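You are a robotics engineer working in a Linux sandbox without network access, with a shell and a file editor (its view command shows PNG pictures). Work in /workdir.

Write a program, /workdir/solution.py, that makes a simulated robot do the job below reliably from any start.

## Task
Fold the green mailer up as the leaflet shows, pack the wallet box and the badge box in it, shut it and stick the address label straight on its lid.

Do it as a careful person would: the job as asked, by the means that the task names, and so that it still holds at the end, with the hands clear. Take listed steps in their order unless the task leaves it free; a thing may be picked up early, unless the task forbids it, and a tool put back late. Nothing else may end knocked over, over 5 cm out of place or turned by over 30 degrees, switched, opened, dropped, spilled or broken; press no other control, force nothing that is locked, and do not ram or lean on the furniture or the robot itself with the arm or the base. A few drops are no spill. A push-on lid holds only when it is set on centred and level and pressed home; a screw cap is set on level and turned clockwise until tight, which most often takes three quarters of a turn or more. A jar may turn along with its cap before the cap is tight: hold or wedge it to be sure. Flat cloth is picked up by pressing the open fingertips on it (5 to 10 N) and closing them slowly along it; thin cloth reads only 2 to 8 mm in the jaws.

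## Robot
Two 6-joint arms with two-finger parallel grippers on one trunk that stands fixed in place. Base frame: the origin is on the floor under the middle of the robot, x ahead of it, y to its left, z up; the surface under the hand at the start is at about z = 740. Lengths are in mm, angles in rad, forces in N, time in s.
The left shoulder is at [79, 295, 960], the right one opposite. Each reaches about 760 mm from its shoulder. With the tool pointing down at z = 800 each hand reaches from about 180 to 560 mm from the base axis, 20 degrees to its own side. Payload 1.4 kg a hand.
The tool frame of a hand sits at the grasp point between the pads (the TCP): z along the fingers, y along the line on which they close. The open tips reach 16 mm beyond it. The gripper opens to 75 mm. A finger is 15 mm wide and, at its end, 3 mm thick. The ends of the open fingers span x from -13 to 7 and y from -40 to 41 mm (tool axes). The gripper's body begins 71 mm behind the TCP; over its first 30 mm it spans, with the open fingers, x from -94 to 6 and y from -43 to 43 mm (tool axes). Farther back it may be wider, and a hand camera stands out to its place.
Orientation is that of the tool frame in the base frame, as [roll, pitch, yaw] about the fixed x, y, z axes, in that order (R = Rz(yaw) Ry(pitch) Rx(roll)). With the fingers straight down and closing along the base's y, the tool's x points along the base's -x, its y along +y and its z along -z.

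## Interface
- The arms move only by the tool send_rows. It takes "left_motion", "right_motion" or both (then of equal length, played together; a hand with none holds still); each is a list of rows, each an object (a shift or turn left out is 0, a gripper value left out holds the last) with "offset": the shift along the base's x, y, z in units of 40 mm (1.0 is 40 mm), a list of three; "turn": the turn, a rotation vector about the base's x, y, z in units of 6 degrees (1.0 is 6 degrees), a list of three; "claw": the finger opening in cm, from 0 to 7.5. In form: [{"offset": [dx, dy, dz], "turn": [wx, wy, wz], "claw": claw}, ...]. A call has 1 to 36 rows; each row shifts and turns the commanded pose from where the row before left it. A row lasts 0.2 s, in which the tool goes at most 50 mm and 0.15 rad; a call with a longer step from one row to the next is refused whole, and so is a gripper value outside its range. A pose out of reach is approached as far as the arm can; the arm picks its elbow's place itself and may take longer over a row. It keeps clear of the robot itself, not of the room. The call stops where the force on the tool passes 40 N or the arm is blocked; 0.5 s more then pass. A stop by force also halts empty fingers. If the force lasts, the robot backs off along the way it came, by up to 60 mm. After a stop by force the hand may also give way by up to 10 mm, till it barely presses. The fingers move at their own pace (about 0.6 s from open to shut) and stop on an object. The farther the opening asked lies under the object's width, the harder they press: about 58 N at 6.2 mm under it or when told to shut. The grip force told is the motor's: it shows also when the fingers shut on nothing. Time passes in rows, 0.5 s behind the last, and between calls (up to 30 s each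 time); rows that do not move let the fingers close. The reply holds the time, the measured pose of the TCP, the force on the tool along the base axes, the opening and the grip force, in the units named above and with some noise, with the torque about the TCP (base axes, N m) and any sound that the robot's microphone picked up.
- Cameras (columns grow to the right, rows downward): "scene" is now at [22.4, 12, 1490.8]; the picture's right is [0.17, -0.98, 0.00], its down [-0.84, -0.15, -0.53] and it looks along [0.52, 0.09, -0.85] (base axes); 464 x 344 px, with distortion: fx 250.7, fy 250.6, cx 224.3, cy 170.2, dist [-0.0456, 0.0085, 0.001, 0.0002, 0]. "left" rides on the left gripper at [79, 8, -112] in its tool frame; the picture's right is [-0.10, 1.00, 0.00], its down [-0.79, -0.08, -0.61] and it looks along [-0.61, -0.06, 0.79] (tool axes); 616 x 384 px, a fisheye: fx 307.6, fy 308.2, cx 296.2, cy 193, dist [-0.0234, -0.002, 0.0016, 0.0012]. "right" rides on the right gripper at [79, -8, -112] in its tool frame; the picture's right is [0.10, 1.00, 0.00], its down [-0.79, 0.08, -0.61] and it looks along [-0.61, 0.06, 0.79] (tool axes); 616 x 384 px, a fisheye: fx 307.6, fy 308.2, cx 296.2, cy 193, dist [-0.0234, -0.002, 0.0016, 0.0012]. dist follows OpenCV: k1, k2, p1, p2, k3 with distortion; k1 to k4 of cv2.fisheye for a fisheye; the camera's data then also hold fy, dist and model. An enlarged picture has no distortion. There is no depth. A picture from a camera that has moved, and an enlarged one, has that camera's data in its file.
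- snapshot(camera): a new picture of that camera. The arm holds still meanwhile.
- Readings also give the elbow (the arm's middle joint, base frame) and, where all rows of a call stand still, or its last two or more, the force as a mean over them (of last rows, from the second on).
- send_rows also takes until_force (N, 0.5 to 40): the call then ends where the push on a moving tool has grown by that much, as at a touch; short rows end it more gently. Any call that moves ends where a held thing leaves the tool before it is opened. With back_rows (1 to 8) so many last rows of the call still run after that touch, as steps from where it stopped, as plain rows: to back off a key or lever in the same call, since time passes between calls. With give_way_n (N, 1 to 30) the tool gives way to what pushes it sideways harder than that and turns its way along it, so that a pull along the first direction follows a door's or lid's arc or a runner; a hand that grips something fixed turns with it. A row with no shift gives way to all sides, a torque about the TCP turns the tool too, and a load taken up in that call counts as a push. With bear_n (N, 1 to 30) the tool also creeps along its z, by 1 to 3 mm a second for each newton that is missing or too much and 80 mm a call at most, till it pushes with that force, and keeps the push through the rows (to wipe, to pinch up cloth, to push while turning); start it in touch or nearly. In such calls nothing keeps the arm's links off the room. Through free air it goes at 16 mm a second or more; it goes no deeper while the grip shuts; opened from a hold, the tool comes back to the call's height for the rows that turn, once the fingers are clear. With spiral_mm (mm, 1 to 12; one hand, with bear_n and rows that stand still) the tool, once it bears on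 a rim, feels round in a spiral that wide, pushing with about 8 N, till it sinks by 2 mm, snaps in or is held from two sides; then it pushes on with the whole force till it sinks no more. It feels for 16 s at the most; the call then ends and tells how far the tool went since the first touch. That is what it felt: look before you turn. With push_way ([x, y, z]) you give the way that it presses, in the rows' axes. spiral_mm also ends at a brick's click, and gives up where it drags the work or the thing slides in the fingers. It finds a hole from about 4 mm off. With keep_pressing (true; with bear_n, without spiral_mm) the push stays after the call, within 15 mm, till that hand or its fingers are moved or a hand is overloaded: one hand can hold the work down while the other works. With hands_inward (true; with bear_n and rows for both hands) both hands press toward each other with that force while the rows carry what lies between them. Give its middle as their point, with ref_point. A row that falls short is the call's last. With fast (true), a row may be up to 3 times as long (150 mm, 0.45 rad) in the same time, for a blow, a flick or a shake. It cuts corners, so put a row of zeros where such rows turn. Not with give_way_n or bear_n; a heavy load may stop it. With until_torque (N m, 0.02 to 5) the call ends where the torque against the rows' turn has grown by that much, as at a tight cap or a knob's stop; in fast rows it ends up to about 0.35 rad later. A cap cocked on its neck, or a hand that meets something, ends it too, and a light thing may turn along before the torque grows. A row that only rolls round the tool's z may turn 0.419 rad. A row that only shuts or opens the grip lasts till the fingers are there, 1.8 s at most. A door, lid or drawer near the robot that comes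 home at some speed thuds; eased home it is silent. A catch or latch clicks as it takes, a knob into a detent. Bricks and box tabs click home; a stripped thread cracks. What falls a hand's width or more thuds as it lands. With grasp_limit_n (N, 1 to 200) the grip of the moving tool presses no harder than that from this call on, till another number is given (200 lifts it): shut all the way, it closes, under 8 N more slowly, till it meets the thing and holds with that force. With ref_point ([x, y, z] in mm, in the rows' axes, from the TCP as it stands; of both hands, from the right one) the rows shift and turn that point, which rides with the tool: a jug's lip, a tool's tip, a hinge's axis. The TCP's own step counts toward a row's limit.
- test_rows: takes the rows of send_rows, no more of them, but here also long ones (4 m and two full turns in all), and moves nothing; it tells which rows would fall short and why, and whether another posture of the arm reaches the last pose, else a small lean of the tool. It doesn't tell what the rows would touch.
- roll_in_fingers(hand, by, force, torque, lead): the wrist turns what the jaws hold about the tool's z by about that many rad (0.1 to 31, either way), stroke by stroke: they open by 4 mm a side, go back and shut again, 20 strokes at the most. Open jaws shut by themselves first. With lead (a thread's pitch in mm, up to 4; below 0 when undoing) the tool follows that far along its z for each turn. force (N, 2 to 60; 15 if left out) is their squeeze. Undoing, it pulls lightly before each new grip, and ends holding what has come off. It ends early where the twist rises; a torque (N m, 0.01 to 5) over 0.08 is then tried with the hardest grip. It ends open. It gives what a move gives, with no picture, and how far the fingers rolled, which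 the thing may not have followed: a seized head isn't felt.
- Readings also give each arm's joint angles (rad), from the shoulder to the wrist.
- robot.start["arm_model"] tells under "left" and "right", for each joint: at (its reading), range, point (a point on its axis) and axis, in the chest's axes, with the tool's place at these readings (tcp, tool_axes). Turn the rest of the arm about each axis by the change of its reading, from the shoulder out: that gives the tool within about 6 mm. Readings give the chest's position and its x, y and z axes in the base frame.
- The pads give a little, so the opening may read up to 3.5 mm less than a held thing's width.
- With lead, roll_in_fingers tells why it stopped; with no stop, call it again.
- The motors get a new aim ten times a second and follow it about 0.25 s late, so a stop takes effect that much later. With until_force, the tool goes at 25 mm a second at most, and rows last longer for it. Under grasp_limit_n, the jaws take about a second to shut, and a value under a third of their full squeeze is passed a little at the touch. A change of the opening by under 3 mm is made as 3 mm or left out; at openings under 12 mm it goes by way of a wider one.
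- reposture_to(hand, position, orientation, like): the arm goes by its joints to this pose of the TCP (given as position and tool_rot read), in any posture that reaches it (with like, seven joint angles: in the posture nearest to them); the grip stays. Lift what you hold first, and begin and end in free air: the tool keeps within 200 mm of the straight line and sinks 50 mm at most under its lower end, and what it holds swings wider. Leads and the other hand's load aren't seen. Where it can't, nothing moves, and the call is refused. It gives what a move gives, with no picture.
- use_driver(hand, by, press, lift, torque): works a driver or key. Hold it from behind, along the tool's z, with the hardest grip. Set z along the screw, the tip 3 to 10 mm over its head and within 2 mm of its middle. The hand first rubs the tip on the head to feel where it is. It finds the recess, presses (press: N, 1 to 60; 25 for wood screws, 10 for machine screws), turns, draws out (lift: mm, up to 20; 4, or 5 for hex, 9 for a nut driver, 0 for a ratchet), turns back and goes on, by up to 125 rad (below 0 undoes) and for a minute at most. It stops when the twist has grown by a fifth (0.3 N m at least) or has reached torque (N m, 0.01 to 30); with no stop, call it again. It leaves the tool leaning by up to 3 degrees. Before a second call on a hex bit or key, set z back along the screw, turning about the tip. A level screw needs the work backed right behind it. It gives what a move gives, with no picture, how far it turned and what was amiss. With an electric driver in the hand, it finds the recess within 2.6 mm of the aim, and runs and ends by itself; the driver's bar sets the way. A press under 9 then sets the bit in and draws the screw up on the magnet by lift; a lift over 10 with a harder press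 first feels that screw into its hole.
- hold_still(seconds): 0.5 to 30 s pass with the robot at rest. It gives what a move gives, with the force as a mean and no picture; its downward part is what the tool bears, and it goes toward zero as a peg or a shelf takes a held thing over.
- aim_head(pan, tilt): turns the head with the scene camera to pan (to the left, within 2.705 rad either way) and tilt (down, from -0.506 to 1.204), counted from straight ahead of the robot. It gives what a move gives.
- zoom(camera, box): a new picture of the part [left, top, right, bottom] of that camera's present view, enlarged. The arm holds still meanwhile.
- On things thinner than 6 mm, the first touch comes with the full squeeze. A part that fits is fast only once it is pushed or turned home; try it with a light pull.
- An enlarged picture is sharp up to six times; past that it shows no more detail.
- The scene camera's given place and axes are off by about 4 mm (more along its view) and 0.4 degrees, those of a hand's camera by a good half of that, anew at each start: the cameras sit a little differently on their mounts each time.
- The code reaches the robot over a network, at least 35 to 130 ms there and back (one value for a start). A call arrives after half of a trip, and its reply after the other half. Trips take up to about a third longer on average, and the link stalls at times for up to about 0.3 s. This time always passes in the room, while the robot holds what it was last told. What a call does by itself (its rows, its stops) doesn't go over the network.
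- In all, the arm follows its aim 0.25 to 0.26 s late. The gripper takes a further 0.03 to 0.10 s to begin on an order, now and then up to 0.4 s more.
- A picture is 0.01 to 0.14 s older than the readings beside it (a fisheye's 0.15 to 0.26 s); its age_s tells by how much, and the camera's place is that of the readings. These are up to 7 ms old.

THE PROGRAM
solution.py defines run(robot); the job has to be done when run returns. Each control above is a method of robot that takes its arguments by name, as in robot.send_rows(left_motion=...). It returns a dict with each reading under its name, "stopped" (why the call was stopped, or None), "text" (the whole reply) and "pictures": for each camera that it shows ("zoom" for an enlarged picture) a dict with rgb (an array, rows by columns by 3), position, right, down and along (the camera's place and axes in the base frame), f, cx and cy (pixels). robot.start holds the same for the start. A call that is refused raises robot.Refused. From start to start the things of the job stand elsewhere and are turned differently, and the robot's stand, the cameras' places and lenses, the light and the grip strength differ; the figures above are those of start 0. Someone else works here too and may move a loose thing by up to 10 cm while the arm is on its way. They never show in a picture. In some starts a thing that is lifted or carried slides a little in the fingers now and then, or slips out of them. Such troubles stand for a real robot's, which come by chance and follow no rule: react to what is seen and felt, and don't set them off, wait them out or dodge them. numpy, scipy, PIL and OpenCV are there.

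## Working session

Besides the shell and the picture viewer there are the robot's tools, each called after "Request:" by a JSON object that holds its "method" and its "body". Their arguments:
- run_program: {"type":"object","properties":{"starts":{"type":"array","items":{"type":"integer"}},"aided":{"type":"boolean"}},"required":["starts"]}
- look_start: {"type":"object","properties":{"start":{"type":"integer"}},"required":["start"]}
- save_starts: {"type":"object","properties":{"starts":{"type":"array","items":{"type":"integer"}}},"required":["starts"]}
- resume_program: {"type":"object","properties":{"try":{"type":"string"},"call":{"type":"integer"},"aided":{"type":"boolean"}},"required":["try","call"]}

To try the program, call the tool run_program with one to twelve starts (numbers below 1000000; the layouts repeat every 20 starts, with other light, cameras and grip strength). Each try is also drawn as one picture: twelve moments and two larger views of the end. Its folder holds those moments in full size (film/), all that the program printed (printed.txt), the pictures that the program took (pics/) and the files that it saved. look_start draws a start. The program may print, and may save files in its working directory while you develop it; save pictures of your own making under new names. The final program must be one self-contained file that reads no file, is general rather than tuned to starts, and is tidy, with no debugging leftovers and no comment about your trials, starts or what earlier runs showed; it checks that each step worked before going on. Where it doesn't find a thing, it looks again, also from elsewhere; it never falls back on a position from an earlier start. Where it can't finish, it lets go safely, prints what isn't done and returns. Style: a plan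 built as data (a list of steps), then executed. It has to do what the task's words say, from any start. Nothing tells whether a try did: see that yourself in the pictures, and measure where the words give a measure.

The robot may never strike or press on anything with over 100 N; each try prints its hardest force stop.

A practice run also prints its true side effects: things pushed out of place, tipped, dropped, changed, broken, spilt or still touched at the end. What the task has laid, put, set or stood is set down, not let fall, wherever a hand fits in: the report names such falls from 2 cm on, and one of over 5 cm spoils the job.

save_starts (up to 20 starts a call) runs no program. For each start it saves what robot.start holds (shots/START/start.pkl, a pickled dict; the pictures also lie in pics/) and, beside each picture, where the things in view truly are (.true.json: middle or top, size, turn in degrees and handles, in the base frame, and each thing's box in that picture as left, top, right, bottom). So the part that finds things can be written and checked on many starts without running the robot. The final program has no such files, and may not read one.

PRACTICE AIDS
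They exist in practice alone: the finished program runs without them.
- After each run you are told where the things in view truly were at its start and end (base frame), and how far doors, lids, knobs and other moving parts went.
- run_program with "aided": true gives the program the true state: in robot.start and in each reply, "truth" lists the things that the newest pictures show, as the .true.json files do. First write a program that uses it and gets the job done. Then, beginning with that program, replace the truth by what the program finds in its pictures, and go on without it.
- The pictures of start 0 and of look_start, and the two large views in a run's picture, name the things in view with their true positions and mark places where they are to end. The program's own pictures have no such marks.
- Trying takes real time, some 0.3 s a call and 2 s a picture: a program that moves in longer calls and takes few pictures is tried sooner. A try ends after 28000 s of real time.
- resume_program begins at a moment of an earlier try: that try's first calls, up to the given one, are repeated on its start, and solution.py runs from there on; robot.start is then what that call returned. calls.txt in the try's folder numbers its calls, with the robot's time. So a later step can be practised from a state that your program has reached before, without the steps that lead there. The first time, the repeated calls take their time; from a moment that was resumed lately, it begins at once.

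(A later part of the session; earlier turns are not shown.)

```bash
cd /workdir && cat dev/a_core.py dev/c_model.py
```

```text
import re
from typing import NamedTuple

import numpy as np
import cv2
from scipy.sparse.csgraph import dijkstra
from scipy.spatial.distance import cdist
from scipy.spatial.transform import Rotation

SIDES = ("left", "right")
TABLE = 740.0
UP = np.array([0.0, 0.0, 1.0])
TIP = np.array([1.5, 0.0, 16.0])


class Trouble(Exception):
    """A step could not be done or did not work."""


# ---------------------------------------------------------------- poses

def unit(v):
    v = np.asarray(v, float)
    return v / np.linalg.norm(v, axis=-1, keepdims=True)


def spin(axis, angle):
    """Rotation matrices about a unit axis (rad)."""
    x, y, z = axis
    k, angle = np.array([[0, -z, y], [z, 0, -x], [-y, x, 0]]), np.asarray(angle)[..., None, None]
    return np.eye(3) + np.sin(angle) * k + (1 - np.cos(angle)) * (k @ k)


def turn(axis, degrees):
    return spin(unit(axis), np.radians(degrees))


def from_vector(v):
    size = np.linalg.norm(v)
    return spin(np.asarray(v) / size, size) if size > 1e-12 else np.eye(3)


def to_vector(rot):
    return cv2.Rodrigues(np.ascontiguousarray(rot))[0].ravel() if np.trace(rot) < 2.9 else \
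        np.array([rot[2, 1] - rot[1, 2], rot[0, 2] - rot[2, 0], rot[1, 0] - rot[0, 1]]) \
        * (0.5 + (3 - np.trace(rot)) / 12)


def pose(place=(0, 0, 0), rot=np.eye(3)):
    t = np.zeros(np.broadcast_shapes(np.shape(place)[:-1], np.shape(rot)[:-2]) + (4, 4))
    t[..., :3, :3], t[..., :3, 3], t[..., 3, 3] = rot, place, 1
    return t


def holding(rot, own, place):
    """The poses with these rotations that put a point of their own at a place."""
    return pose(place - (rot @ np.asarray(own, float)[..., None])[..., 0], rot)


def about(point, axis, degrees):
    """The motion that turns about a line."""
    return holding(turn(axis, degrees), point, point)


def flat(x, y, yaw, z=TABLE):
    return pose((x, y, z), turn(UP, yaw))


def yaw_of(t):
    return np.degrees(np.arctan2(t[1, 0], t[0, 0]))


def wrap(degrees, period=360.0):
    return (degrees + period / 2) % period - period / 2


def inv(t):
    return holding(np.swapaxes(t[..., :3, :3], -1, -2), t[..., :3, 3], 0)


def carry(t, points):
    points = np.asarray(points, float)
    shift = t[..., :3, 3] if points.ndim == 1 or t.ndim == 2 else t[..., None, :3, 3]
    return points @ np.swapaxes(t[..., :3, :3], -1, -2) + shift


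def gap(a, b):
    """Shift and turn that take pose a to pose b."""
    return np.r_[b[:3, 3] - a[:3, 3], to_vector(b[:3, :3] @ a[:3, :3].T)]


def nudged(t, d):
    return pose(t[:3, 3] + d[:3], from_vector(d[3:]) @ t[:3, :3])


def pointing(along=-UP, face=(-1, 0, 0)):
    """Tool rotations from the way the fingers point and the way the camera side faces."""
    z = unit(along)
    x = unit(face - (face * z).sum(-1, keepdims=True) * z)
    return np.stack(np.broadcast_arrays(x, np.cross(z, x), z), -1)


def hand(tip, along=-UP, face=(-1, 0, 0)):
    return holding(pointing(along, face), TIP, tip)


def raised(t, height):
    return pose((0, 0, height)) @ t


# ---------------------------------------------------------------- one arm

class Arm:
    """Kinematics of one arm, with what is known of its joint errors and friction."""

    JOINTS = [0, 1, 3, 4, 5, 6]
    LINKS, CRANK, WRIST = (20.0, 264.0, 252.14, 74.1), np.radians(13.77), np.array([-44.0, 0.0, -166.3])
    STIFFNESS = np.array([80, 80, 80, 10, 10, 10]) * 1000.0
    PLAY = np.radians([0.23, 0.13, 0.14, 0.15, 0.16, 0.27])
    DROOP = np.radians([0, 0, 0, 0.28, 0.12, 0.08])
    # The errors: joint offsets (6), the foot's shift and turn (6), the camera mount's (6), the amount of play.
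    USUAL = np.r_[np.zeros(18), 1.0]
    SPREAD = np.r_[np.radians([0.8, 0.8, 0.8, 2.5, 1.5, 3]), 4, 4, 2.5, np.radians([0.45, 0.45, 0.01]),
                   [1.0] * 3, np.radians([0.15] * 3), 0.35]

    def __init__(self, start, side):
        model, chest = start["arm_model"][side], np.array(start["chest position"])
        self.side = side
        self.sign = 1 if side == "left" else -1
        self.zero = np.array(model["at"])[self.JOINTS]
        self.limits = np.array(model["range"])[self.JOINTS]
        self.points = np.array(model["point"])[self.JOINTS] + chest
        self.axes = np.array([unit(a) for a in np.array(model["axis"])[self.JOINTS]])
        self.home = pose(model["tcp"] + chest, Rotation.from_matrix(np.transpose(model["tool_axes"])).as_matrix())
        joints = self.chain(np.zeros(6))[1]
        self.shoulder = np.r_[joints[0, :2], joints[1, 2]]
        self.errors = self.USUAL.copy()
        self.lag = np.radians([[0.35, 0.85, 0.75, 0.8, 0.65, 0.4]] * 2)
        self.way = np.zeros(6)
        self.command, self.adrift = None, False
        self.read(start)
        self.restart()
        self.mount = inv(self.reading) @ View(start["pictures"][side]).pose

    def read(self, reply):
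        rot = Rotation.from_euler("xyz", reply[self.side + "_tool_rot"]).as_matrix()
        self.reading = pose(reply[self.side + "_position"], rot)
        self.q = self.solve(self.reading)[0]
        self.command = self.reading if self.command is None else self.command
        self.wound = self.solve(self.command)[0] - self.q
        self.slack = np.tanh(self.wound / (0.6 * self.lag.mean(0)))
        self.width = reply[self.side + "_width"]
        self.posture = list(reply[self.side + "_joint angles"])
        self.felt = np.array(reply[self.side + "_contact_force"])

    def chain(self, q):
        """The tool's pose, and a point and the direction of each joint's axis."""
        rot, shift = np.eye(3), np.zeros(3)
        points, axes = np.empty((6, 3)), np.empty((6, 3))
        for i in range(6):
            points[i], axes[i] = rot @ self.points[i] + shift, rot @ self.axes[i]
            rot = rot @ spin(self.axes[i], q[i] - self.zero[i])
            shift = points[i] - rot @ self.points[i]
        return pose(shift, rot) @ self.home, points, axes

    def solve(self, target):
        """Joint angles for tool poses, and how far (rad) they stay from their ends."""
        x, z = target[..., :3, 0], target[..., :3, 2]
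        wrist = carry(target, self.WRIST) - self.shoulder
        heading = np.arctan2(wrist[..., 1], wrist[..., 0])
        out = np.stack([np.cos(heading), np.sin(heading), 0 * heading], -1)
        pitch = np.arctan2((z * out).sum(-1), z[..., 2]) % (2 * np.pi)
        swing = np.arccos(np.clip(self.sign * (z * np.cross(out, UP)).sum(-1), -1, 1))
        under = np.cos(pitch)[..., None] * out - np.sin(pitch)[..., None] * UP
        roll = np.arctan2(self.sign * (x * np.cross(under, z)).sum(-1), (x * under).sum(-1))
        offset, upper, fore, last = self.LINKS
        r = np.hypot(wrist[..., 0], wrist[..., 1]) - offset - last * np.sin(pitch)
        h = wrist[..., 2] - last * np.cos(pitch)
        bend = np.arccos(np.clip((r * r + h * h - upper**2 - fore**2) / (2 * upper * fore), -1, 1))
        lean = np.arctan2(r, h) - np.arctan2(fore * np.sin(bend), upper + fore * np.cos(bend))
        q = np.stack([-self.sign * heading, lean, bend + self.CRANK, pitch - lean - bend - self.CRANK, swing, roll], -1)
        return q, np.minimum(np.minimum(q - self.limits[:, 0], self.limits[:, 1] - q).min(-1), bend - 0.3)

    def forward(self, q):
        """Tool poses for joint angles, and the places of shoulder, elbow, knuckle, wrist and wrist motor."""
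        out = np.stack([np.cos(q[..., 0]), -self.sign * np.sin(q[..., 0]), 0 * q[..., 0]], -1)

        def link(pitch):
            return np.sin(pitch)[..., None] * out + np.cos(pitch)[..., None] * UP

        pitch, swing, roll = q[..., 1:4].sum(-1), q[..., 4:5], self.sign * q[..., 5:6]
        under = link(pitch + np.pi / 2)
        steps = [out, link(q[..., 1]), link(q[..., 1] + q[..., 2] - self.CRANK), link(pitch), under]
        joints = self.shoulder + np.cumsum(np.stack(steps, -2) * np.r_[self.LINKS, -55][:, None], -2)
        z = np.sin(swing) * link(pitch) + self.sign * np.cos(swing) * np.cross(out, UP)
        rot = pointing(z, np.cos(roll) * under + np.sin(roll) * np.cross(under, z))
        return holding(rot, self.WRIST, joints[..., 3, :]), joints

    def weight(self, q):
        """Rough gravity torque on each joint (N m)."""
        tool, points, axes = self.chain(q)
        masses = np.array([1.3, 1.0, 0.45, 0.4, 0.7])[:, None]
        middles = np.vstack([(points[1:4] + points[2:5]) / 2, points[5], carry(tool, (-35, 0, -95))])
        levers = [((middles[max(j - 1, 0):] - points[j]) * masses[max(j - 1, 0):]).sum(0) for j in range(6)]
        return (axes * np.cross(levers, (0, 0, -0.00981))).sum(1)

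    def true_joints(self, q, slack, errors):
        return q + errors[:6] + self.DROOP * np.tanh(self.weight(q) / 0.1) - errors[18] * self.PLAY * slack

    def foot(self, errors):
        """The motion from where the arm is said to be mounted to where it is."""
        return nudged(pose(self.points[0]), errors[6:12]) @ pose(-self.points[0])

    def true_tool(self, q, slack, errors):
        return self.foot(errors) @ self.chain(self.true_joints(q, slack, errors))[0]

    def tool(self):
        """Where the tool truly is."""
        return self.true_tool(self.q, self.slack, self.errors)

    def tip(self):
        return carry(self.tool(), TIP)

    def lens(self, errors=None):
        """The camera's pose in the tool frame."""
        return nudged(self.mount, (self.errors if errors is None else errors)[12:18])

    def miss(self):
        """From where the fingertips are to where they are wanted."""
        return carry(self.aim, TIP) - self.tip()

    def push(self):
        """The force that the fingertips exert, from how far the joints are wound up."""
        wound = self.wound - np.clip(self.wound, -self.lag[0], self.lag[1]) * 0.9
        tool, points, axes = self.chain(self.q)
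        levers = np.cross(axes, carry(tool, TIP) - points)
        return np.linalg.lstsq(levers / self.STIFFNESS[:, None], wound, rcond=None)[0]

    def strongest(self, target, way):
        """The hardest push at a pose that doesn't wind the joints up so far that the arm counts as blocked."""
        tool, points, axes = self.chain(self.solve(target)[0])
        wind = np.cross(axes, carry(tool, TIP) - points) @ way / self.STIFFNESS
        return min(np.radians(10) / np.abs(wind).max(), 0.36 / np.linalg.norm(wind @ axes))

    def row(self, target, force):
        """The row that takes the tool to a true pose, allowing for friction, play and a wanted push."""
        q, room = self.solve(inv(self.foot(self.errors)) @ target)
        if room < -0.25:
            raise Trouble(f"the {self.side} hand can't reach {np.round(target[:3, 3])}")
        self.way = np.clip(self.way + (q - self.aim_q) / np.radians(0.15), -1, 1)
        self.aim, self.aim_q = target, q
        wind = self.way * np.where(self.way > 0, self.lag[1], self.lag[0]) + self.load
        tool, points, axes = self.chain(q)
        wind += np.cross(axes, carry(tool, TIP) - points) @ force / self.STIFFNESS
        motors = 2 * q - self.true_joints(q, np.tanh(wind / (0.6 * self.lag.mean(0))), self.errors) + wind
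        motors = np.clip(motors, self.limits[:, 0] + 0.02, self.limits[:, 1] - 0.02)
        step = gap(self.command, self.chain(motors)[0])
        step /= max(1, np.linalg.norm(step[:3]) / 49, np.linalg.norm(step[3:]) / 0.148)
        self.command = nudged(self.command, step)
        return {"offset": (step[:3] / 40).tolist(), "turn": (np.degrees(step[3:]) / 6).tolist()}

    def learn_friction(self):
        """After a move through free air: note how far each joint trails."""
        trail = self.wound - self.load
        for j in np.flatnonzero(np.abs(self.way) == 1):
            k = int(self.way[j] > 0)
            self.lag[k, j] += 0.3 * (np.clip(trail[j] * self.way[j], 0, 0.03) - self.lag[k, j])

    def restart(self):
        """Plan on from where the tool is."""
        self.aim_q = self.true_joints(self.q, self.slack, self.errors)
        self.aim = self.tool()
        self.load, self.wanted, self.claw = np.zeros(6), np.zeros(3), self.width


# ---------------------------------------------------------------- pictures

class View:
    """A picture with its camera."""

    def __init__(self, picture):
        self.rgb = np.asarray(picture["rgb"])
        axes = np.column_stack([picture["right"], picture["down"], picture["along"]])
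        self.pose = pose(picture["position"], Rotation.from_matrix(axes).as_matrix())
        self.focal = np.array([picture["f"], picture.get("fy", picture["f"])], float)
        self.centre = np.array([picture["cx"], picture["cy"]], float)
        self.model, self.dist = picture.get("model"), picture.get("dist")
        self.hidden = np.zeros(self.rgb.shape[:2], np.uint8)

    def project(self, points, camera=None):
        q = carry(inv(self.pose if camera is None else camera), points)
        d = self.dist
        if self.model == "fisheye":
            r = np.hypot(q[..., 0], q[..., 1]) + 1e-9
            t = np.minimum(np.arctan2(r, q[..., 2]), 1.6)
            xy = q[..., :2] * (t * (1 + d[0] * t**2 + d[1] * t**4 + d[2] * t**6 + d[3] * t**8) / r)[..., None]
        else:
            xy = q[..., :2] / np.maximum(q[..., 2:], 1.0)
            if self.model == "radial":
                x, y = xy[..., 0], xy[..., 1]
                r2 = x * x + y * y
                k = 1 + d[0] * r2 + d[1] * r2**2 + d[4] * r2**3
                xy = np.stack([x * k + 2 * d[2] * x * y + d[3] * (r2 + 2 * x * x),
                               y * k + d[2] * (r2 + 2 * y * y) + 2 * d[3] * x * y], -1)
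        return xy * self.focal + self.centre

    def colours(self, blur=0.7):
        """The picture as floats, with what the hands hide blanked out."""
        image = cv2.GaussianBlur(self.rgb.astype(np.float32), (0, 0), blur)
        image[self.hidden > 0] = np.nan
        return image

    def from_above(self, frame, xs, ys, z=0.0):
        """The picture laid out on a plane of a frame; rows follow ys and columns xs."""
        x, y = np.meshgrid(xs, ys)
        return sample(self.colours(), self.project(carry(frame, np.stack([x, y, 0 * x + z], -1))))


def sample(image, at):
    at = np.clip(at, -9, 9999).astype(np.float32)
    return cv2.remap(image, at[..., 0], at[..., 1], cv2.INTER_LINEAR,
                     borderMode=cv2.BORDER_CONSTANT, borderValue=(np.nan,) * 4)


def greenness(image):
    return (image[..., 1] - image[..., 0]) / (image.sum(-1) + 30)


# ---------------------------------------------------------------- both arms

class Mark(NamedTuple):
    """A tool pose to go to, with the opening and the push wanted there and the least rows to take."""
    tool: np.ndarray
    claw: float = None
    force: tuple = (0, 0, 0)
    rows: int = 1
    gradual: bool = False


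class Rig:
    """Moves the arms along true poses and takes pictures."""

    def __init__(self, robot):
        self.robot = robot
        self.arms = {side: Arm(robot.start, side) for side in SIDES}
        self.heard = ""
        self.scene_error = np.eye(4)
< truncated lines 348-350 >
...     for arm in self.arms.values():
            if arm.side + "_position" in reply:
                arm.read(reply)
        self.heard += "".join(line for line in reply["text"].lower().splitlines() if "click" in line)
        return reply

    def move(self, paths, step=30.0, slips=0, **options):
        """Take each named hand through its marks, at most step mm a row; the hands reach their marks together.

        A call ends where something slides out of the jaws; so many slips are part of the move, which then goes on."""
        paths = {side: [mark if isinstance(mark, Mark) else Mark(mark) for mark in path]
                 for side, path in paths.items()}
        rows, heading_for = {side: [] for side in paths}, []
        for index, marks in enumerate(zip(*paths.values())):
            legs = [(self.arms[side], mark) for side, mark in zip(paths, marks)]
            shifts = [gap(arm.aim @ pose(TIP), mark.tool @ pose(TIP)) for arm, mark in legs]
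            count = max(max(np.linalg.norm(d[:3]) / step, np.linalg.norm(d[3:]) / min(0.11, step / 150), mark.rows)
                        for d, (_, mark) in zip(shifts, legs))
            shares = np.linspace(0, 1, int(np.ceil(count)) + 1)[1:]
            heading_for += [index] * len(shares)
            for d, (arm, mark) in zip(shifts, legs):
                tip, force, claw = arm.aim @ pose(TIP), arm.wanted, arm.claw
                arm.wanted = np.array(mark.force, float)
                for share in shares:
                    row = arm.row(nudged(tip, d * share) @ pose(-TIP), force + (arm.wanted - force) * share)
                    if mark.claw is not None:
                        arm.claw = claw + (mark.claw - claw) * (share if mark.gradual else 1)
                        row["claw"] = arm.claw / 10
                    rows[arm.side].append(row)
        for first in range(0, len(heading_for), 36):
            motions = {side + "_motion": rows[side][first:first + 36] for side in rows}
            reply = self.note(self.robot.send_rows(**motions, **options))
            why = reply["stopped"] or ("out of reach" if "out of reach" in reply["text"] else None)
            if why:
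                holds = {side: Mark(arm.aim, force=arm.wanted, rows=4) for side, arm in self.arms.items()}
                for side, arm in self.arms.items():
                    if reply["stopped"] or side in paths:
                        arm.command = arm.reading
                        arm.read(reply)
                        arm.restart()
                    arm.adrift = True
                slip = re.search(r"row (\d+).*left the tool", why)
                if not (slip and slips):
                    raise Trouble("a move was cut short: " + why)
                rest = {side: path[heading_for[first + int(slip[1]) - 1]:] for side, path in paths.items()}
                count = len(next(iter(rest.values())))
                return self.move({side: [hold] * count for side, hold in holds.items()} | rest, step, slips - 1, **options)

    def anchor(self, side):
        """In free air: a stop leaves the commanded pose unknown, so name one."""
        arm = self.arms[side]
        try:
            reply = self.robot.reposture_to(
                hand=side, position=arm.reading[:3, 3].tolist(), like=arm.posture,
                orientation=Rotation.from_matrix(arm.reading[:3, :3]).as_euler("xyz").tolist())
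        except self.robot.Refused:
            return
        arm.command, arm.adrift = arm.reading, False
        self.note(reply)
        arm.restart()

    def wait(self, seconds):
        self.note(self.robot.hold_still(seconds=seconds))

    def settle(self, side, within=1.2, tries=3):
        """In free air: bring the fingertips closer to their aim."""
        arm = self.arms[side]
        for _ in range(tries):
            if np.linalg.norm(arm.miss()) < within:
                break
            short = arm.aim_q - arm.true_joints(arm.q, arm.slack, arm.errors)
            turn_back = (np.abs(short) > np.radians(0.12)) & (short * arm.way <= 0)
            arm.way[turn_back] = np.sign(short[turn_back]) * 0.8
            arm.load = np.where(turn_back, 0, arm.load + short * (short * arm.way > 0))
            self.move({side: [arm.aim]})

    def look(self, camera):
        view = View(self.note(self.robot.snapshot(camera=camera))["pictures"][camera])
        if camera == "scene":
            view.pose = self.scene_error @ view.pose
        else:
            view.pose = self.arms[camera].tool() @ self.arms[camera].lens()
        return view

    def zoom(self, camera, view, points, margin=6):
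        """An enlarged picture of the part of a view that holds the points."""
        at, size = view.project(points), np.array(view.rgb.shape[1::-1], float)
        low, high = at.min(0) - margin, at.max(0) + margin
        half = size * np.clip(((high - low) / size).max(), 1 / 6, 1) / 2
        middle = np.clip((low + high) / 2, half, size - half)
        reply = self.robot.zoom(camera=camera, box=np.r_[middle - half, middle + half].tolist())
        close = View(reply["pictures"]["zoom"])
        if camera == "scene":
            close.pose = self.scene_error @ close.pose
        else:
            arm = self.arms[camera]
            close.pose = arm.tool() @ arm.lens() @ inv(arm.reading @ arm.mount) @ close.pose
        return close


# ---------------------------------------------------------------- the mailer in space

def mailer_panels():
    """Each panel's parent, outline on the flat blank, and a point on and the way across its crease."""
    def box(x0, x1, y0, y1):
        return [(x0, y0), (x1, y0), (x1, y1), (x0, y1)]

    panels = {
        "base": (None, box(-83.1, 83.1, -51.5, 51.5), (0, 0), (0, 1)),
        "front wall": ("base", box(-80, 80, -110.3, -51.5), (0, -51.5), (0, -1)),
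        "back wall": ("base", box(-80, 80, 51.5, 111), (0, 51.5), (0, 1)),
        "lid": ("back wall", box(-72, 72, 111, 210.5), (0, 111), (0, 1)),
        "flap": ("lid", [(-67.5, 210.5), (67.5, 210.5), (67.5, 248), (61, 258), (50, 262), (-50, 262), (-61, 258),
                         (-67.5, 248)], (0, 210.5), (0, 1))}
    ear = [(79.8, 54.5), (127.3, 55.5), (127.3, 92.7), (102.5, 107), (79.8, 108.4)]
    right_half = {
        "front ear": ("front wall", [(x, -y) for x, y in ear[::-1]], (79.8, -80)),
        "back ear": ("back wall", ear, (79.8, 80)),
        "outer wall": ("base", box(83.1, 142.3, -52.7, 52.7), (83.1, 0)),
        "wall top": ("outer wall", box(142.3, 149.1, -50, 50), (142.3, 0)),
        "inner wall": ("wall top", [(149.1, -48.5), (206, -45.7), (206, 45.7), (149.1, 48.5)], (149.1, 0)),
        "wing": ("lid", [(71.5, 113), (86, 116), (100, 126), (121.7, 155), (121.7, 185.3), (71.5, 203)], (71.5, 160))}
    for side, way in (("left", -1), ("right", 1)):
        for name, (parent, outline, (x, y)) in right_half.items():
            panels[f"{side} {name}"] = (parent if parent in panels else f"{side} {parent}",
                                        [(way * a, b) for a, b in outline[::way]], (way * x, y), (way, 0))
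    return {name: (parent, np.array(outline, float), np.array([*at, CARD / 2]), np.array([*out, 0.0]))
            for name, (parent, outline, at, out) in panels.items()}


PANELS = mailer_panels()
WAY = {"left": -1, "right": 1}


class Solid:
    """A convex outline with a thickness: from low to high along the z of its frame."""

    def __init__(self, name, frame, outline, low, high):
        self.name, self.frame, self.outline, self.low, self.high = name, frame, np.array(outline, float), low, high
        edges = np.roll(self.outline, -1, 0) - self.outline
        normals = np.c_[unit(edges[:, ::-1] * (1, -1)), np.zeros(len(edges))]
        planes = np.vstack([normals, UP]) @ frame[:3, :3].T
        offsets = np.r_[(normals[:, :2] * self.outline).sum(1), (low + high) / 2] + planes @ frame[:3, 3]
        self.planes, self.offsets = planes.astype(np.float32), offsets.astype(np.float32)[:, None]

    def corners(self):
        return carry(self.frame, [(x, y, z) for z in (self.low, self.high) for x, y in self.outline])

    def distance(self, points):
        """How far points lie outside it (roughly, near its corners)."""
        d = self.planes @ np.reshape(points, (-1, 3)).T - self.offsets
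        aside, over = d[:-1].max(0), np.abs(d[-1]) - (self.high - self.low) / 2
        outside = np.sqrt(np.maximum(aside, 0) ** 2 + np.maximum(over, 0) ** 2)
        return (outside + np.minimum(np.maximum(aside, over), 0)).reshape(np.shape(points)[:-1])


def block(name, frame, size, low=0.0):
    x, y = size[0] / 2, size[1] / 2
    return Solid(name, frame, [(-x, -y), (x, -y), (x, y), (-x, y)], low, size[2])


class Mailer:
    """Where the mailer lies and how far (degrees) each crease is folded."""

    def __init__(self, place, angles=None):
        self.place, self.angles = place, {name: 0.0 for name in PANELS} | (angles or {})
        self.frames = {None: place}
        for name, (parent, _, at, out) in PANELS.items():
            self.frames[name] = self.frames[parent] @ about(at, np.cross(out, UP), self.angles[name])

    def folded(self, angles):
        return Mailer(self.place, self.angles | angles)

    def moved(self, place):
        return Mailer(place, self.angles)

    def at(self, panel, x, y, z=CARD / 2):
        """Where a point of the flat blank is now."""
        return carry(self.frames[panel], (x, y, z))

    def way(self, direction, panel="base"):
        return np.asarray(direction, float) @ self.frames[panel][:3, :3].T

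    def solids(self):
        return [Solid(name, self.frames[name], outline, 0, CARD) for name, (_, outline, _, _) in PANELS.items()]


# ---------------------------------------------------------------- keeping clear

def hand_balls():
    """Balls (x, y, z, radius) in the tool frame that fill one shut finger, and those that fill the rest of a hand."""
    finger = []
    for z in (15, 8, 0, -9, -20, -32, -45):
        radius = np.interp(z, (-45, -5, 16), (11, 3, 1.25))
        low, high = np.interp(z, (-45, -20, 16), (-70, -38, -4)) + 1.4 * radius, 7 - radius
        finger += [(x, radius, z, radius) for x in np.linspace(low, high, int((high - low) / 14) + 2)]
    body = [(x, y, -72, 17) for x in (-9, -44, -78) for y in (-28, 0, 28)]
    body += [(-44, 0, -105, 31), (-44, 0, -135, 31), (-44, 0, -166, 36), (8, 0, -122, 10), (32, 0, -122, 10),
             (56, 0, -122, 10), (84, 0, -121, 22)]
    return np.array(finger), np.array(body, float)


FINGER, BODY = hand_balls()
FINGERS = 2 * len(FINGER)
ARM_RADII = np.array([35, 40, 36, 36, 38, 48, 42, 42])
RADII = np.r_[FINGER[:, 3], FINGER[:, 3], BODY[:, 3], ARM_RADII]
# The gap wanted around each ball: small near the fingertips, which are meant to touch things.
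WANTED = np.r_[np.tile(0.2 * np.linalg.norm(FINGER[:, :3] - TIP, axis=1), 2).clip(0, 10),
               [12] * len(BODY), [15] * len(ARM_RADII)]
# Toward the other arm the robot wants more room around each wrist motor.
SHY = RADII + 22 * (np.arange(len(RADII)) == FINGERS + len(BODY))
TOP = block("table", pose(), (4000, 4000, TABLE))
ROBOT = [block("robot", pose((0, 0, 0)), (312, 860, 905), low=850)] + \
        [block("robot", pose((60, y, 0)), (90, 90, 1000), low=880) for y in (-300, 300)]
COARSE = np.r_[0:FINGERS:3, FINGERS:len(RADII)]
AMPLE = 1.5


def balls(arm, tools, width):
    """The middles of the balls that fill an arm, for tool poses and an opening."""
    own = np.vstack([(FINGER[:, :3] + (0, width / 2, 0)) * (1, way, 1) for way in (1, -1)] + [BODY[:, :3]])
    root, elbow, knuckle, _, motor = np.moveaxis(arm.forward(arm.solve(tools)[0])[1], -2, 0)
    links = [motor] + [knuckle + (elbow - knuckle) * t for t in np.linspace(0, 1, 5)]
    links += [elbow + (root - elbow) * t for t in (0.3, 0.6)]
    return np.concatenate([carry(tools, own), np.stack(links, -2)], -2)


def filling(arm, tools, width=0.0):
    """Balls (x, y, z, radius) that fill an arm in all of some poses."""
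    points = balls(arm, tools, width)[..., COARSE, :].reshape(-1, 3)
    return np.c_[points, np.resize(SHY[COARSE], len(points))]


def ease(arm, tools, width, solids, touched=(), tips=False, other=None):
    """How easily an arm takes tool poses: 1 where joints and gaps have the room wanted, below 0 where they lack it.

    The fingers may meet the solids named in touched, and with tips their ends may meet anything.
    other is the other arm's filling."""
    shape, tools = tools.shape[:-2], tools.reshape(-1, 4, 4)
    score = np.minimum(arm.solve(tools)[1] / 0.2, AMPLE)
    left = np.flatnonzero(score > -0.5)
    points = np.swapaxes(balls(arm, tools[left], width), 0, 1).astype(np.float32)
    wanted = WANTED if tips else np.maximum(WANTED, 10)
    for solid in [TOP, *ROBOT, *solids]:
        counted = wanted > 1.5
        counted[:FINGERS] &= solid.name not in touched
        counted[-2:] &= solid.name != "robot"
        gaps = solid.distance(points[counted]) - RADII[counted, None]
        found = (gaps / (20 if solid.name == "robot" else wanted[counted, None])).min(0)
        score[left] = np.minimum(score[left], found)
        if tips and (found < -0.5).any():
            left, points = left[found > -0.5], points[:, found > -0.5]
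    if other is not None and len(left):
        mine = points[COARSE]
        near = other[cdist(other[:, :3], mine[:, ::20].reshape(-1, 3)).min(1) < 150]
        if len(near):
            apart = (cdist(near[:, :3], mine.reshape(-1, 3)) - near[:, 3:]).min(0).reshape(mine.shape[:2])
            score[left] = np.minimum(score[left], ((apart - SHY[COARSE, None]).min(0) - 8) / 16)
    return score.reshape(shape)


def all_rotations(steepest=80):
    """Tool rotations, evenly spread, that lean from straight down by at most so many degrees."""
    rots = []
    for lean in range(0, steepest + 1, 10):
        for heading in np.linspace(0, 360, max(1, round(30 * np.sin(np.radians(lean)))), endpoint=False):
            rots += list(turn(UP, heading) @ turn((0, 1, 0), lean) @ turn(UP, np.arange(0, 360, 20) - heading)
                         @ pointing())
    return np.array(rots)


def thread(scores, rots, step=25):
    """The best chain of rotations, one for each row of scores, with no turn over step degrees between two rows."""
    usable = np.flatnonzero(scores.max(0) > min(0, scores.max(1).min() - 0.1))
    scores, flat_rots = scores[:, usable], rots[usable].reshape(-1, 9).astype(np.float32)
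    turns = np.degrees(np.arccos(np.clip((flat_rots @ flat_rots.T - 1) / 2, -1, 1)))
    turns = np.where(turns > step, 1e4, turns * 0.004)
    costs, trail = np.exp(-3 * scores.clip(-2)), []
    total = costs[0]
    for cost in costs[1:]:
        options = total[:, None] + turns
        trail.append(options.argmin(0))
        total = options.min(0) + cost
    chain = [total.argmin()]
    for back in trail[::-1]:
        chain.insert(0, back[chain[0]])
    return usable[chain], scores[np.arange(len(chain)), chain].min()
```

```bash
cd /workdir && cat dev/d_hands.py dev/e_fold.py
```

```text
# ---------------------------------------------------------------- the hands at work

ROTATIONS = all_rotations()
OTHER = {"left": "right", "right": "left"}
ENOUGH = 0.05


class Stage(NamedTuple):
    """A moment of a push: where the fingertips are, the way they push, and the mailer's shape then."""
    tip: np.ndarray
    way: np.ndarray
    mailer: Mailer
    touched: tuple = ()
    fit: object = None


class Hands:
    """Finds poses and ways for the hands that keep clear of what is on the table."""

    def __init__(self, rig, mailer):
        self.rig, self.arms, self.mailer, self.things = rig, rig.arms, mailer, {}

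    def solids(self, mailer=None):
        return (mailer or self.mailer).solids() + list(self.things.values())

    def look(self, unsure=()):
        """See where the mailer lies and how it is folded; the creases named may be far from where they are thought."""
        expected = self.mailer
        shapes = [expected] + [expected.folded({name: angle}) for name in unsure for angle in (0, 45, 90)]
        corners = np.vstack([solid.corners() for shape in shapes for solid in shape.solids()])
        shifts = [(0, 0, 0)]
        for margin in (8, 35):
            close = self.rig.zoom("scene", self.rig.scene, corners, margin)
            guesses = [expected.moved(nudged(expected.place, np.array([x, y, 0, 0, 0, yaw]))) for x, y, yaw in shifts]
            self.mailer, misfit = Fit(close, expected, unsure).best(guesses)
            if misfit < 0.03:
                return close
            shifts = [(x, y, yaw) for x in (-60, 0, 60) for y in (-60, 0, 60) for yaw in (-0.3, 0, 0.3)]
        raise Trouble("the mailer can't be made out")

    def filled(self, side):
        arm = self.arms[side]
        return filling(arm, arm.aim, arm.width)

    def home(self, side):
        return hand((290, 410 * self.arms[side].sign, 960))

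    def travel(self, side, goal, claw=0.0):
        """Through free air to a pose, by way of poses above the start and the goal if need be."""
        arm = self.arms[side]
        stops = [arm.aim, goal, self.home(side)]
        for end in (arm.aim, goal):
            stops += [raised(end, h) for h in (40, 90, 160)] + [end @ pose((0, 0, -d)) for d in (40, 90)]
            stops += [pose(d) @ end for d in ((0, 80 * arm.sign, 30), (-60, 0, 50), (0, 130 * arm.sign, 120))]
        stops += [hand((x, y * arm.sign, z), (lean, -lean * arm.sign, -1), (-1, arm.sign, 0))
                  for x, y, z, lean in ((300, 220, 920, 0.2), (330, 120, 1000, 0.6), (430, 280, 920, 0.5))]
        q, room = arm.solve(np.array(stops))
        q = q[(room > 0.08) | (np.arange(len(q)) < 2)]
        first, second = np.triu_indices(len(q), 1)
        tools = arm.forward(np.linspace(q[first], q[second], 12, axis=1))[0]
        scores = np.minimum(*[ease(arm, tools, width, self.solids(), other=self.filled(OTHER[side]))
                              for width in (claw, arm.width)])
        lengths = np.linalg.norm(np.diff(carry(tools, TIP), axis=1), axis=-1).sum(1)
        lengths += 60 * np.abs(q[first] - q[second]).max(1)
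        costs = np.zeros((len(q), len(q)))
        costs[first, second] = 40 + lengths * (1 + 30 * np.exp(-4 * scores.clip(-2)).mean(1))
        before, route = dijkstra(costs, directed=False, indices=1, return_predecessors=True)[1], [0]
        while route[-1] != 1:
            route.append(before[route[-1]])
        marks = []
        for a, b in zip(q[route], q[route[1:]]):
            count = int(np.abs(b - a).max() / 0.085) + 2
            marks += [Mark(tool) for tool in arm.forward(np.linspace(a, b, count)[1:])[0]]
        marks[len(marks) // 3] = marks[len(marks) // 3]._replace(claw=claw)
        arm.load = np.zeros(6)
        self.rig.move({side: marks + [Mark(goal)]}, step=45)
        arm.learn_friction()

    def draw_back(self, *sides):
        for side in sides or SIDES:
            if np.linalg.norm(gap(self.arms[side].aim, self.home(side))[:3]) > 30:
                self.travel(side, self.home(side))

    def clear(self):
        """Let go of the mailer and take both hands out of the way."""
        for side in sorted(SIDES, key=lambda side: np.linalg.norm(self.arms[side].wanted)) * 3:
            arm = self.arms[side]
            try:
                if arm.tip()[2] < TABLE + 150 and (arm.adrift or np.linalg.norm(arm.wanted) > 0.5):
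                    claw = arm.width + 15 if arm.adrift and 1.5 < arm.width < 60 else None
                    self.rig.move({side: [Mark(arm.tool(), claw, rows=3), arm.tool() @ pose((0, 0, -30))]}, step=12)
                self.draw_back(side)
            except Trouble:
                continue
        for side in SIDES:
            if self.arms[side].adrift:
                self.rig.anchor(side)

    def rate(self, side, paths, widths, shapes=None, touched=(), other=None):
        """The least ease along each of several paths (paths by moments)."""
        q, room = self.arms[side].solve(paths)
        scores = np.minimum(np.minimum(room.min(1) / 0.2, (1.2 - np.abs(np.diff(q, axis=1)).max((1, 2))) / 0.3), AMPLE)
        for i, width in enumerate(np.broadcast_to(widths, paths.shape[1])):
            left = scores > -0.3
            scores[left] = np.minimum(scores[left], ease(
                self.arms[side], paths[left, i], width, self.solids(shapes and shapes[i]), touched, True, other))
        return scores

    def lay_out(self, side, stages, other=None):
        """Poses in which the shut fingertips go through the stages, and the least ease among them."""
        tools, scores = [], []
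        for stage in stages:
            reach = np.abs(stage.way @ ROTATIONS[:, :, :2]) @ (5.5, 2.5)
            tools.append(holding(ROTATIONS, TIP, stage.tip - reach[:, None] * stage.way))
            fits = np.minimum(stage.fit(ROTATIONS), AMPLE) if stage.fit else np.full(len(ROTATIONS), AMPLE)
            fits[fits > -0.5] = np.minimum(fits[fits > -0.5], ease(
                self.arms[side], tools[-1][fits > -0.5], 0, self.solids(stage.mailer), stage.touched, True, other))
            scores.append(fits)
        chain, least = thread(np.array(scores), ROTATIONS)
        return np.array(tools)[np.arange(len(chain)), chain], least

    def find_hold(self, side, spots, shapes, other, width=0):
        """The best pose in which to press on one of some spots of the blank, and its ease.

        With a width, the two fingertips press side by side, so that the blank can't turn about them."""
        rots = ROTATIONS[ROTATIONS[:, 2, 2] < -0.45]
        if width:
            rots = np.concatenate([self.mailer.place[:3, :3] @ turn(UP, yaw) @ turn((0, 1, 0), np.arange(-50, 51, 10))
                                   @ pointing() for yaw in (0, -20, 20, 180, 160, 200)])
        tools = np.concatenate([hand_on(rots, self.mailer.at("base", x, y, CARD)) for x, y in spots])
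        arm = self.arms[side]
        scores = np.minimum(ease(arm, raised(tools, 25), width, self.solids(), tips=True, other=other),
                            ease(arm, tools, width, [], tips=True, other=other))
        for shape in shapes:
            left = scores > -0.3
            scores[left] = np.minimum(scores[left], ease(arm, tools[left], width, self.solids(shape), ("base",), True))
        best = (np.minimum(scores, 1.3) - 0.4 * tools[:, 2, 2] - 0.04 * np.repeat(np.arange(len(spots)), len(rots))).argmax()
        return Mark(tools[best], width), scores[best]

    def press(self, side, hold, force=24.0):
        """Set the fingertips down and bear on them."""
        tool = hold.tool
        force = min(force, self.arms[side].strongest(tool, -UP))
        self.travel(side, raised(tool, 25), hold.claw)
        self.rig.move({side: [raised(tool, 6), Mark(tool, force=-2 * UP, rows=2),
                              Mark(tool, force=-force * UP, rows=5)]}, step=8)

    def let_go(self, side, height=25):
        arm = self.arms[side]
        self.rig.move({side: [Mark(arm.tool(), rows=2), raised(arm.tool(), height)]}, step=12)


def hand_on(rots, place):
    """Poses in which the shut fingertips rest on a level surface at a place."""
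    return holding(rots, TIP, place + (np.abs(rots[..., 2, :2]) @ (5.5, 2.5))[..., None] * UP)


# ---------------------------------------------------------------- folding

def need(score, what):
    if score < ENOUGH:
        raise Trouble(f"there is no room to {what}")


def reach_of(panel):
    """How far a panel reaches from its crease."""
    _, outline, at, out = PANELS[panel]
    return ((outline - at[:2]) @ out[:2]).max()


class Straddle:
    """The jaws set across a crease. Places are given outward from the crease and above the table."""

    def __init__(self, mailer, panel, station, lean, face):
        _, _, at, out = PANELS[panel]
        along = np.cross(out, UP)
        self.rot = mailer.place[:3, :3] @ turn(out, lean) @ pointing(face=face * along)
        self.foot, self.out = carry(mailer.place, at * (1, 1, 0) + station * np.abs(along)), mailer.way(out)
        self.inner, self.reach = -np.sign(self.rot[:, 1] @ self.out), reach_of(panel)

    def tool(self, outward, height, roll, width):
        """The pose with the inner fingertip at a place and the hand rolled inward by so many degrees."""
        rot = turn(np.cross(self.out, UP), roll) @ self.rot
        place = self.foot + outward * self.out + (height + 5.5 * abs(rot[2, 0])) * UP
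        return holding(rot, TIP + (0, self.inner * width / 2, 0), place)


def straddles(hands, side, panel, stations, path, shapes=None, touched=(*PANELS, "table")):
    """The ways to set the jaws across a crease, each with its ease, the best first."""
    ways = [Straddle(hands.mailer, panel, station, lean, face)
            for station in stations for lean in range(-50, 51, 10) for face in (1, -1)]
    tools, widths = np.array([[mark.tool for mark in path(way)] for way in ways]), [m.claw for m in path(ways[0])]
    scores = hands.rate(side, tools, widths, shapes, touched)
    merit = np.minimum(scores, 1.1) + [-0.6 * way.rot[2, 2] for way in ways]
    return [(merit[i], scores[i], side, ways[i]) for i in np.argsort(-merit)]


def best_straddle(hands, sides, panel, stations, path):
    _, score, side, way = max((straddles(hands, side, panel, stations, path)[0] for side in sides), key=lambda w: w[0])
    need(score, f"get under the {panel}")
    hands.draw_back(OTHER[side])
    return side, way


BEHIND = 9


def crease_path(way, roll=30):
    return [Mark(way.tool(-BEHIND, CARD + up, r, 70), 70) for up, r in ((30, 0), (0, -3), (0, roll / 2), (0, roll), (30, roll))]


def crease(hands, side, way, roll=30):
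    """Press behind the crease with one fingertip, feel for the panel's edge with the other and roll it up."""
    rig, arm = hands.rig, hands.arms[side]
    bear = -20 * UP - 3 * way.out

    def set_at(tilt, width, claw=None, rows=1, force=bear):
        return Mark(way.tool(-BEHIND, CARD, tilt, width), claw, force, rows)

    above = way.tool(-BEHIND, CARD + 8, 1, 75)
    hands.travel(side, raised(above, 20), claw=75)
    rig.move({side: [above]}, step=8)
    rig.settle(side, 2.5, 2)
    rig.move({side: [set_at(1, 75, rows=2, force=-3 * UP), set_at(1, 75, rows=4)]}, step=8)
    catches = 0
    for tilt in np.arange(0, -8, -1.5):
        width = min(arm.width + 5, 75) if catches else 75
        rig.move({side: [set_at(tilt + 1.5, width, width, 2), set_at(tilt, width, rows=2),
                         set_at(tilt, way.reach + 8, way.reach - 6, 8)]}, grasp_limit_n=6)
        catches = catches + 1 if arm.width > way.reach - 3 else 0
        if catches == 2:
            break
    else:
        raise Trouble("the fingertip doesn't find the edge of the card")
    width = arm.width
    if width > way.reach + 7:
        width = way.reach + 5
        rig.move({side: [set_at(tilt, width, width, 6, -3 * UP), set_at(tilt, width, rows=4)]}, grasp_limit_n=7)
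    rig.move({side: [set_at(tilt + 2, width, 0, 3), set_at(8, width, rows=6)]
              + [set_at(r, width) for r in np.linspace(14, roll, 4)]}, step=8, grasp_limit_n=6)
    rig.wait(7)
    rig.move({side: [Mark(arm.aim, 75, -12 * UP), set_at(roll, 75, rows=2, force=0 * UP)]
              + [way.tool(-BEHIND, CARD + 7, r, 75) for r in np.linspace(roll, 0, 4)]}, step=15)


def lift_edge(hands, panel, stations, roll=30):
    """Bend a flat panel up far enough for a finger to get under it."""
    side, way = best_straddle(hands, SIDES, panel, stations, lambda way: crease_path(way, roll))
    crease(hands, side, way, roll)
    hands.rig.move({side: [way.tool(-BEHIND, 45, 0, 75)]})
    hands.mailer = hands.mailer.folded({panel: 0.5 * roll})


def push(hands, side, stages, spots, what, seconds=9, back=1, width=0):
    """One hand holds the base down while the other pushes through the stages, waits, and goes part of the way back."""
    holder, shapes = OTHER[side], [stage.mailer for stage in stages]
    tools, score = hands.lay_out(side, stages)
    hold, room = hands.find_hold(holder, spots, shapes, filling(hands.arms[side], tools), width)
    if room < 0.8:
        hold, room = hands.find_hold(holder, spots, shapes, np.array([[*stage.tip, 25] for stage in stages]), width)
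        tools, score = hands.lay_out(side, stages, filling(hands.arms[holder], hold.tool, width))
    need(min(score, room), what)
    hold_down(hands, holder, hold)
    hands.travel(side, tools[0])
    hands.rig.move({side: [Mark(tool, force=1.5 * stage.way) for tool, stage in zip(tools[1:-back], stages[1:])]}, step=9)
    hands.rig.wait(seconds)
    hands.rig.move({side: list(tools[-back:])}, step=15)
    hands.mailer = stages[-1].mailer


def on_panel(mailer, angles, panel, x, y, off=0.0, **more):
    """The stage in which the fingertips push on a panel's outer face, or stand off from it."""
    shape = mailer.folded(angles)
    return Stage(shape.at(panel, x, y, -off), shape.way(UP, panel), shape, **more)


def hold_down(hands, side, hold):
    """Press the mailer down with a hand, unless it does so there already."""
    arm = hands.arms[side]
    pressing = np.linalg.norm(arm.wanted) > 5
    if not pressing or np.linalg.norm(gap(arm.aim, hold.tool)) > 0.01:
        if pressing:
            hands.let_go(side)
        if ease(arm, raised(hold.tool, 25)[None], hold.claw, [], other=hands.filled(OTHER[side]))[0] < 1:
            hands.draw_back(OTHER[side])
        hands.press(side, hold)


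# For each wall: the tab by which it is swung, where that is pinched, the slants to try, and the push per 100 degrees.
SWINGS = {"back wall": ("wing", (96, 168), np.arange(-15, 46, 7.5), 2.4),
          "front wall": ("front ear", (98, -84), -np.arange(15, 61, 7.5), 2.4)}


HOLD=[10]
def HOOK(*a): pass
def plan_swing(hands, side, wall, end):
    """The best way in which a hand goes to a tab, swings the wall over to an angle and back, and leaves."""
    m, way = hands.mailer, WAY[side]
    tab, (x, y), slants, _ = SWINGS[wall]
    tab, start, fingers = f"{side} {tab}", max(m.angles[wall], 5), turn(UP, way * slants) @ (-way, 0, 0)
    grasps = np.concatenate([hand((way * x, y, CARD / 2), fingers, face * np.cross(fingers, UP)) for face in (1, -1)])
    shapes = [m.folded({wall: a, "lid": 0, tab: 0}) for a in np.r_[np.linspace(start, end, 8), 0.8 * end, 0.6 * end]]
    bends = [(first, middle, last) for first in ((20, 30, 40) if start < 30 else m.angles[tab] + np.array([0, 10, 20]))
             for middle in (0, -10) + (10,) * (wall == "back wall") for last in (-10, -20, -30)]
    swings = np.concatenate([
        np.stack([shape.folded({tab: np.interp(shape.angles[wall], (start, 88, 142), bend)}).frames[tab] @ grasps
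                  for shape in shapes], 1) for bend in bends])
    rots, spot = swings[:, :1, :3, :3], m.at(tab, way * x, y)
    lowest = spot[2] - np.abs(rots[..., 2, :2]) @ (5.5, 20.5)
    astride = holding(rots, TIP, spot + np.maximum(TABLE + 3 - lowest, 0)[..., None] * UP)
    outside = pose(-38 * unit(rots[..., 2] * (1, 1, 0))) @ astride
    paths = np.concatenate([raised(outside, 25), outside, astride, swings, swings[:, -1:] @ pose((0, 0, -55))], 1)
    scores = np.minimum(hands.rate(side, paths[:, :2], 36), hands.rate(
        side, paths[:, 1:], [36, 36] + [0] * 10 + [30], [m, m, *shapes, shapes[-1]], (tab, PANELS[tab][0])))
    best = (np.minimum(scores, 1.1) - np.linspace(0, 0.05, len(scores))).argmax()
    return scores[best], paths[best], shapes


def swing_wall(hands, side, wall):
    """Pinch a tab and swing its wall over as far as the arm can, so that it springs back to nearly upright."""
    for end in (142, 125, 105, 80):
        score, path, shapes = plan_swing(hands, side, wall, end)
        if score > 0.45:
            break
    hold, room = hands.find_hold(OTHER[side], on_side_wall(-WAY[side]), shapes, filling(hands.arms[side], path), 66)
    need(min(score, room), f"swing the {wall} to {end}")
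    hold_down(hands, OTHER[side], hold)
    hands.travel(side, path[0], claw=36)
    lifts = [Mark(tool, force=(0.5 + SWINGS[wall][3] * shape.angles[wall] / 100) * shape.way(UP, wall))
             for tool, shape in zip(path[4:-3], shapes[1:])]
    hands.rig.move({side: [path[1], path[2], Mark(path[3], 0, rows=5), *lifts]}, step=9, grasp_limit_n=45)
    hands.rig.wait(HOLD[0])
    hands.rig.move({side: [*path[-3:-1], Mark(path[-2], 30, rows=3), path[-1]]}, step=12)
    hands.mailer = shapes[-1]


def on_side_wall(way):
    return [(way * x, y) for x, y in ((165, 0), (175, 0), (187, 0))]


def fold_ear(hands, side, end):
    m, ear, way, sign = hands.mailer, f"{side} {end} ear", WAY[side], -1 if end == "front" else 1
    start = m.angles[ear]
    steps = [(start, 18), (start, 2)] + [(a, 0) for a in (30, 60, 85, 105, 125) if a > start + 10] + [(105, 4), (75, 18)]
    reached = np.maximum.accumulate([a for a, _ in steps])
    stages = [on_panel(m, {ear: a}, ear, way * 116, sign * np.interp(far, (30, 85, 125), (66, 70, 64)), off)
              for (a, off), far in zip(steps, reached)]
    spots = [(-way * x, y) for x in (25, 45, 5) for y in (0, -20, 20)]
    push(hands, side, stages, spots, f"fold the {ear}", back=2)


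def bear_on_ears(hands, side):
    """Lay the open fingers on both ears of a side and draw them down and together, which stands the walls upright."""
    m, way, ears = hands.mailer, WAY[side], [f"{side} front ear", f"{side} back ear"]
    upright = {"front wall": 92, "back wall": 92} | {ear: max(m.angles[ear], 84) for ear in ears}
    shapes = [m.folded({name: m.angles[name] + (angle - m.angles[name]) * t for name, angle in upright.items()})
              for t in (0, 0, 0.5, 1)]
    ends = np.array([[shape.at(ear, way * 115, y) for ear, y in zip(ears, (-99.8, 99.8))] for shape in shapes])
    widths = np.minimum(np.linalg.norm(ends[:, 1] - ends[:, 0], axis=1) - 4, 75)
    places = ends.mean(1) + np.outer((22, 0, 0, 0), UP)
    leans = [(45, 1, (-12, 0, 7.5)), (35, 1, (-7, 0, 13))] + [(lean, face, TIP) for lean in (0, 15) for face in (1, -1)]
    paths = np.array([holding(m.place[:3, :3] @ turn((0, 1, 0), way * lean) @ pointing(face=(-way * face, 0, 0)),
                              edge, places) for lean, face, edge in leans])
    scores = hands.rate(side, paths, widths, shapes, ears, hands.filled(OTHER[side]))
    best = (np.minimum(scores, 0.8) - np.linspace(0, 0.2, len(leans))).argmax()
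    need(scores[best], "stand the walls up")
    hands.travel(side, paths[best, 0], widths[0])
    hands.rig.move({side: [Mark(tool, width, -force * UP, 4, True)
                           for tool, width, force in zip(paths[best, 1:], widths[1:], (8, 11, 13))]}, step=6, grasp_limit_n=30)
    hands.mailer = shapes[-1]


# Under a side wall, up with it and over its top; then down astride it.
# The inner fingertip's place from the outer wall's crease, the hand's tilt, the opening and the downward push.
WALL_LIFT = [(140, 16, 50, 0, 0), (127, 7, 50, 0, 0), (108, 7, 50, 0, 0), (104, 20, 50, 0, 0), (97, 39, 50, 0, 0),
             (77, 66, 48, 20, 0), (43, 87, 46, 52, 0), (0, 93, 44, 72, 0), (-35, 82, 37, 64, 1), (-42, 70, 29, 58, 3)]
WALL_TUCK = [(-41, 58, 22, 50, 5), (-33, 42, 10, 38, 7), (-20, 29, 3, 24, 9), (-8.5, 22, 0, 10, 14)]
WALL_LEAVE = [(-15, 22, 0, 24, 0), (-15, 85, 0, 24, 0)]


def wall_marks(way, path):
    return [Mark(way.tool(x, z, -tilt, width), width, -force * UP, gradual=True) for x, z, tilt, width, force in path]


def close_side(hands, side):
    m, rig, holder = hands.mailer, hands.rig, OTHER[side]
    walls = [f"{side} {name}" for name in ("outer wall", "wall top", "inner wall")]
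    shut, whole = m.folded(dict.fromkeys(walls, 90)), WALL_LIFT + WALL_TUCK + WALL_LEAVE
    touched = (*walls, f"{side} front ear", f"{side} back ear", "table")
    spots = [(-WAY[side] * x, y) for x in (25, 10, 40, 55) for y in (0, -20, 20)]
    shapes, options = [m] * 7 + [shut] * (len(whole) - 7), []
    ways = straddles(hands, side, walls[0], (0, -10, 10), lambda way: wall_marks(way, whole), shapes, touched)
    for _, score, _, way in ways[:6]:
        filled = np.vstack([filling(hands.arms[side], mark.tool, mark.claw) for mark in wall_marks(way, whole[6:])])
        hold, room = hands.find_hold(holder, spots, [m], filled)
        options.append((min(score, room, 0.9), -len(options), way, hold))
        if options[-1][0] >= 0.9:
            break
    score, _, way, hold = max(options, key=lambda option: option[:2])
    need(score, f"close the {side} side")
    lift, tuck = wall_marks(way, WALL_LIFT), wall_marks(way, WALL_TUCK)
    hands.draw_back(side)
    hands.press(holder, hold)
    hands.travel(side, lift[0].tool)
    rig.move({side: lift[1:]}, step=9, grasp_limit_n=25)
    if m.angles[f"{holder} outer wall"] < 20:
        hands.mailer = m.folded(dict(zip(walls, (90, 40, 45))))
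        hands.let_go(holder)
        bear_on_ears(hands, holder)
        HOOK(hands,way)
    rig.move({side: tuck + [Mark(tuck[-1].tool, 0, -20 * UP, 8)]}, step=6, grasp_limit_n=12)
    shot(hands,'sq',holder); log(rig.robot.angles()); store(hands,'sq')
    rig.move({side: [Mark(hands.arms[side].tool(), rows=2), Mark(hands.arms[side].tool(), 24, rows=3), wall_marks(way, WALL_LEAVE)[-1]]}, step=12)
    hands.let_go(holder)
    hands.mailer = shut


def drag(hands, goal):
    """Slide the mailer toward a pose with a fingertip of each hand on it."""
    start, rig = hands.mailer, hands.rig
    d = gap(start.place, goal)
    shapes = [start.moved(nudged(start.place, d * t)) for t in np.linspace(0, 1, 4)]
    rots, paths = ROTATIONS[ROTATIONS[:, 2, 2] < -0.7], {}
    for side in SIDES:
        options = np.concatenate([np.stack([hand_on(rots, shape.at("base", WAY[side] * x, y, CARD))
                                            for shape in shapes], 1) for x in (115, 60) for y in (-25, 25)])
        other = filling(hands.arms["left"], paths["left"]) if paths else None
        scores = hands.rate(side, options, 0, shapes, other=other)
        best = (np.minimum(scores, 1) - options[:, 0, 2, 2] - np.linspace(0, 0.2, len(scores))).argmax()
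        need(scores[best], "slide the mailer")
        paths[side] = options[best]
    for side in SIDES:
        hands.press(side, Mark(paths[side][0], 0), 8)
    pulls = {side: 3.5 * unit(path[-1, :3, 3] - path[0, :3, 3] + 1e-6) - 8 * UP for side, path in paths.items()}
    rig.move({side: [Mark(tool, force=pulls[side], rows=2) for tool in path] for side, path in paths.items()}, step=8)
    hands.mailer = shapes[-1]
    for side in SIDES:
        hands.let_go(side)
```

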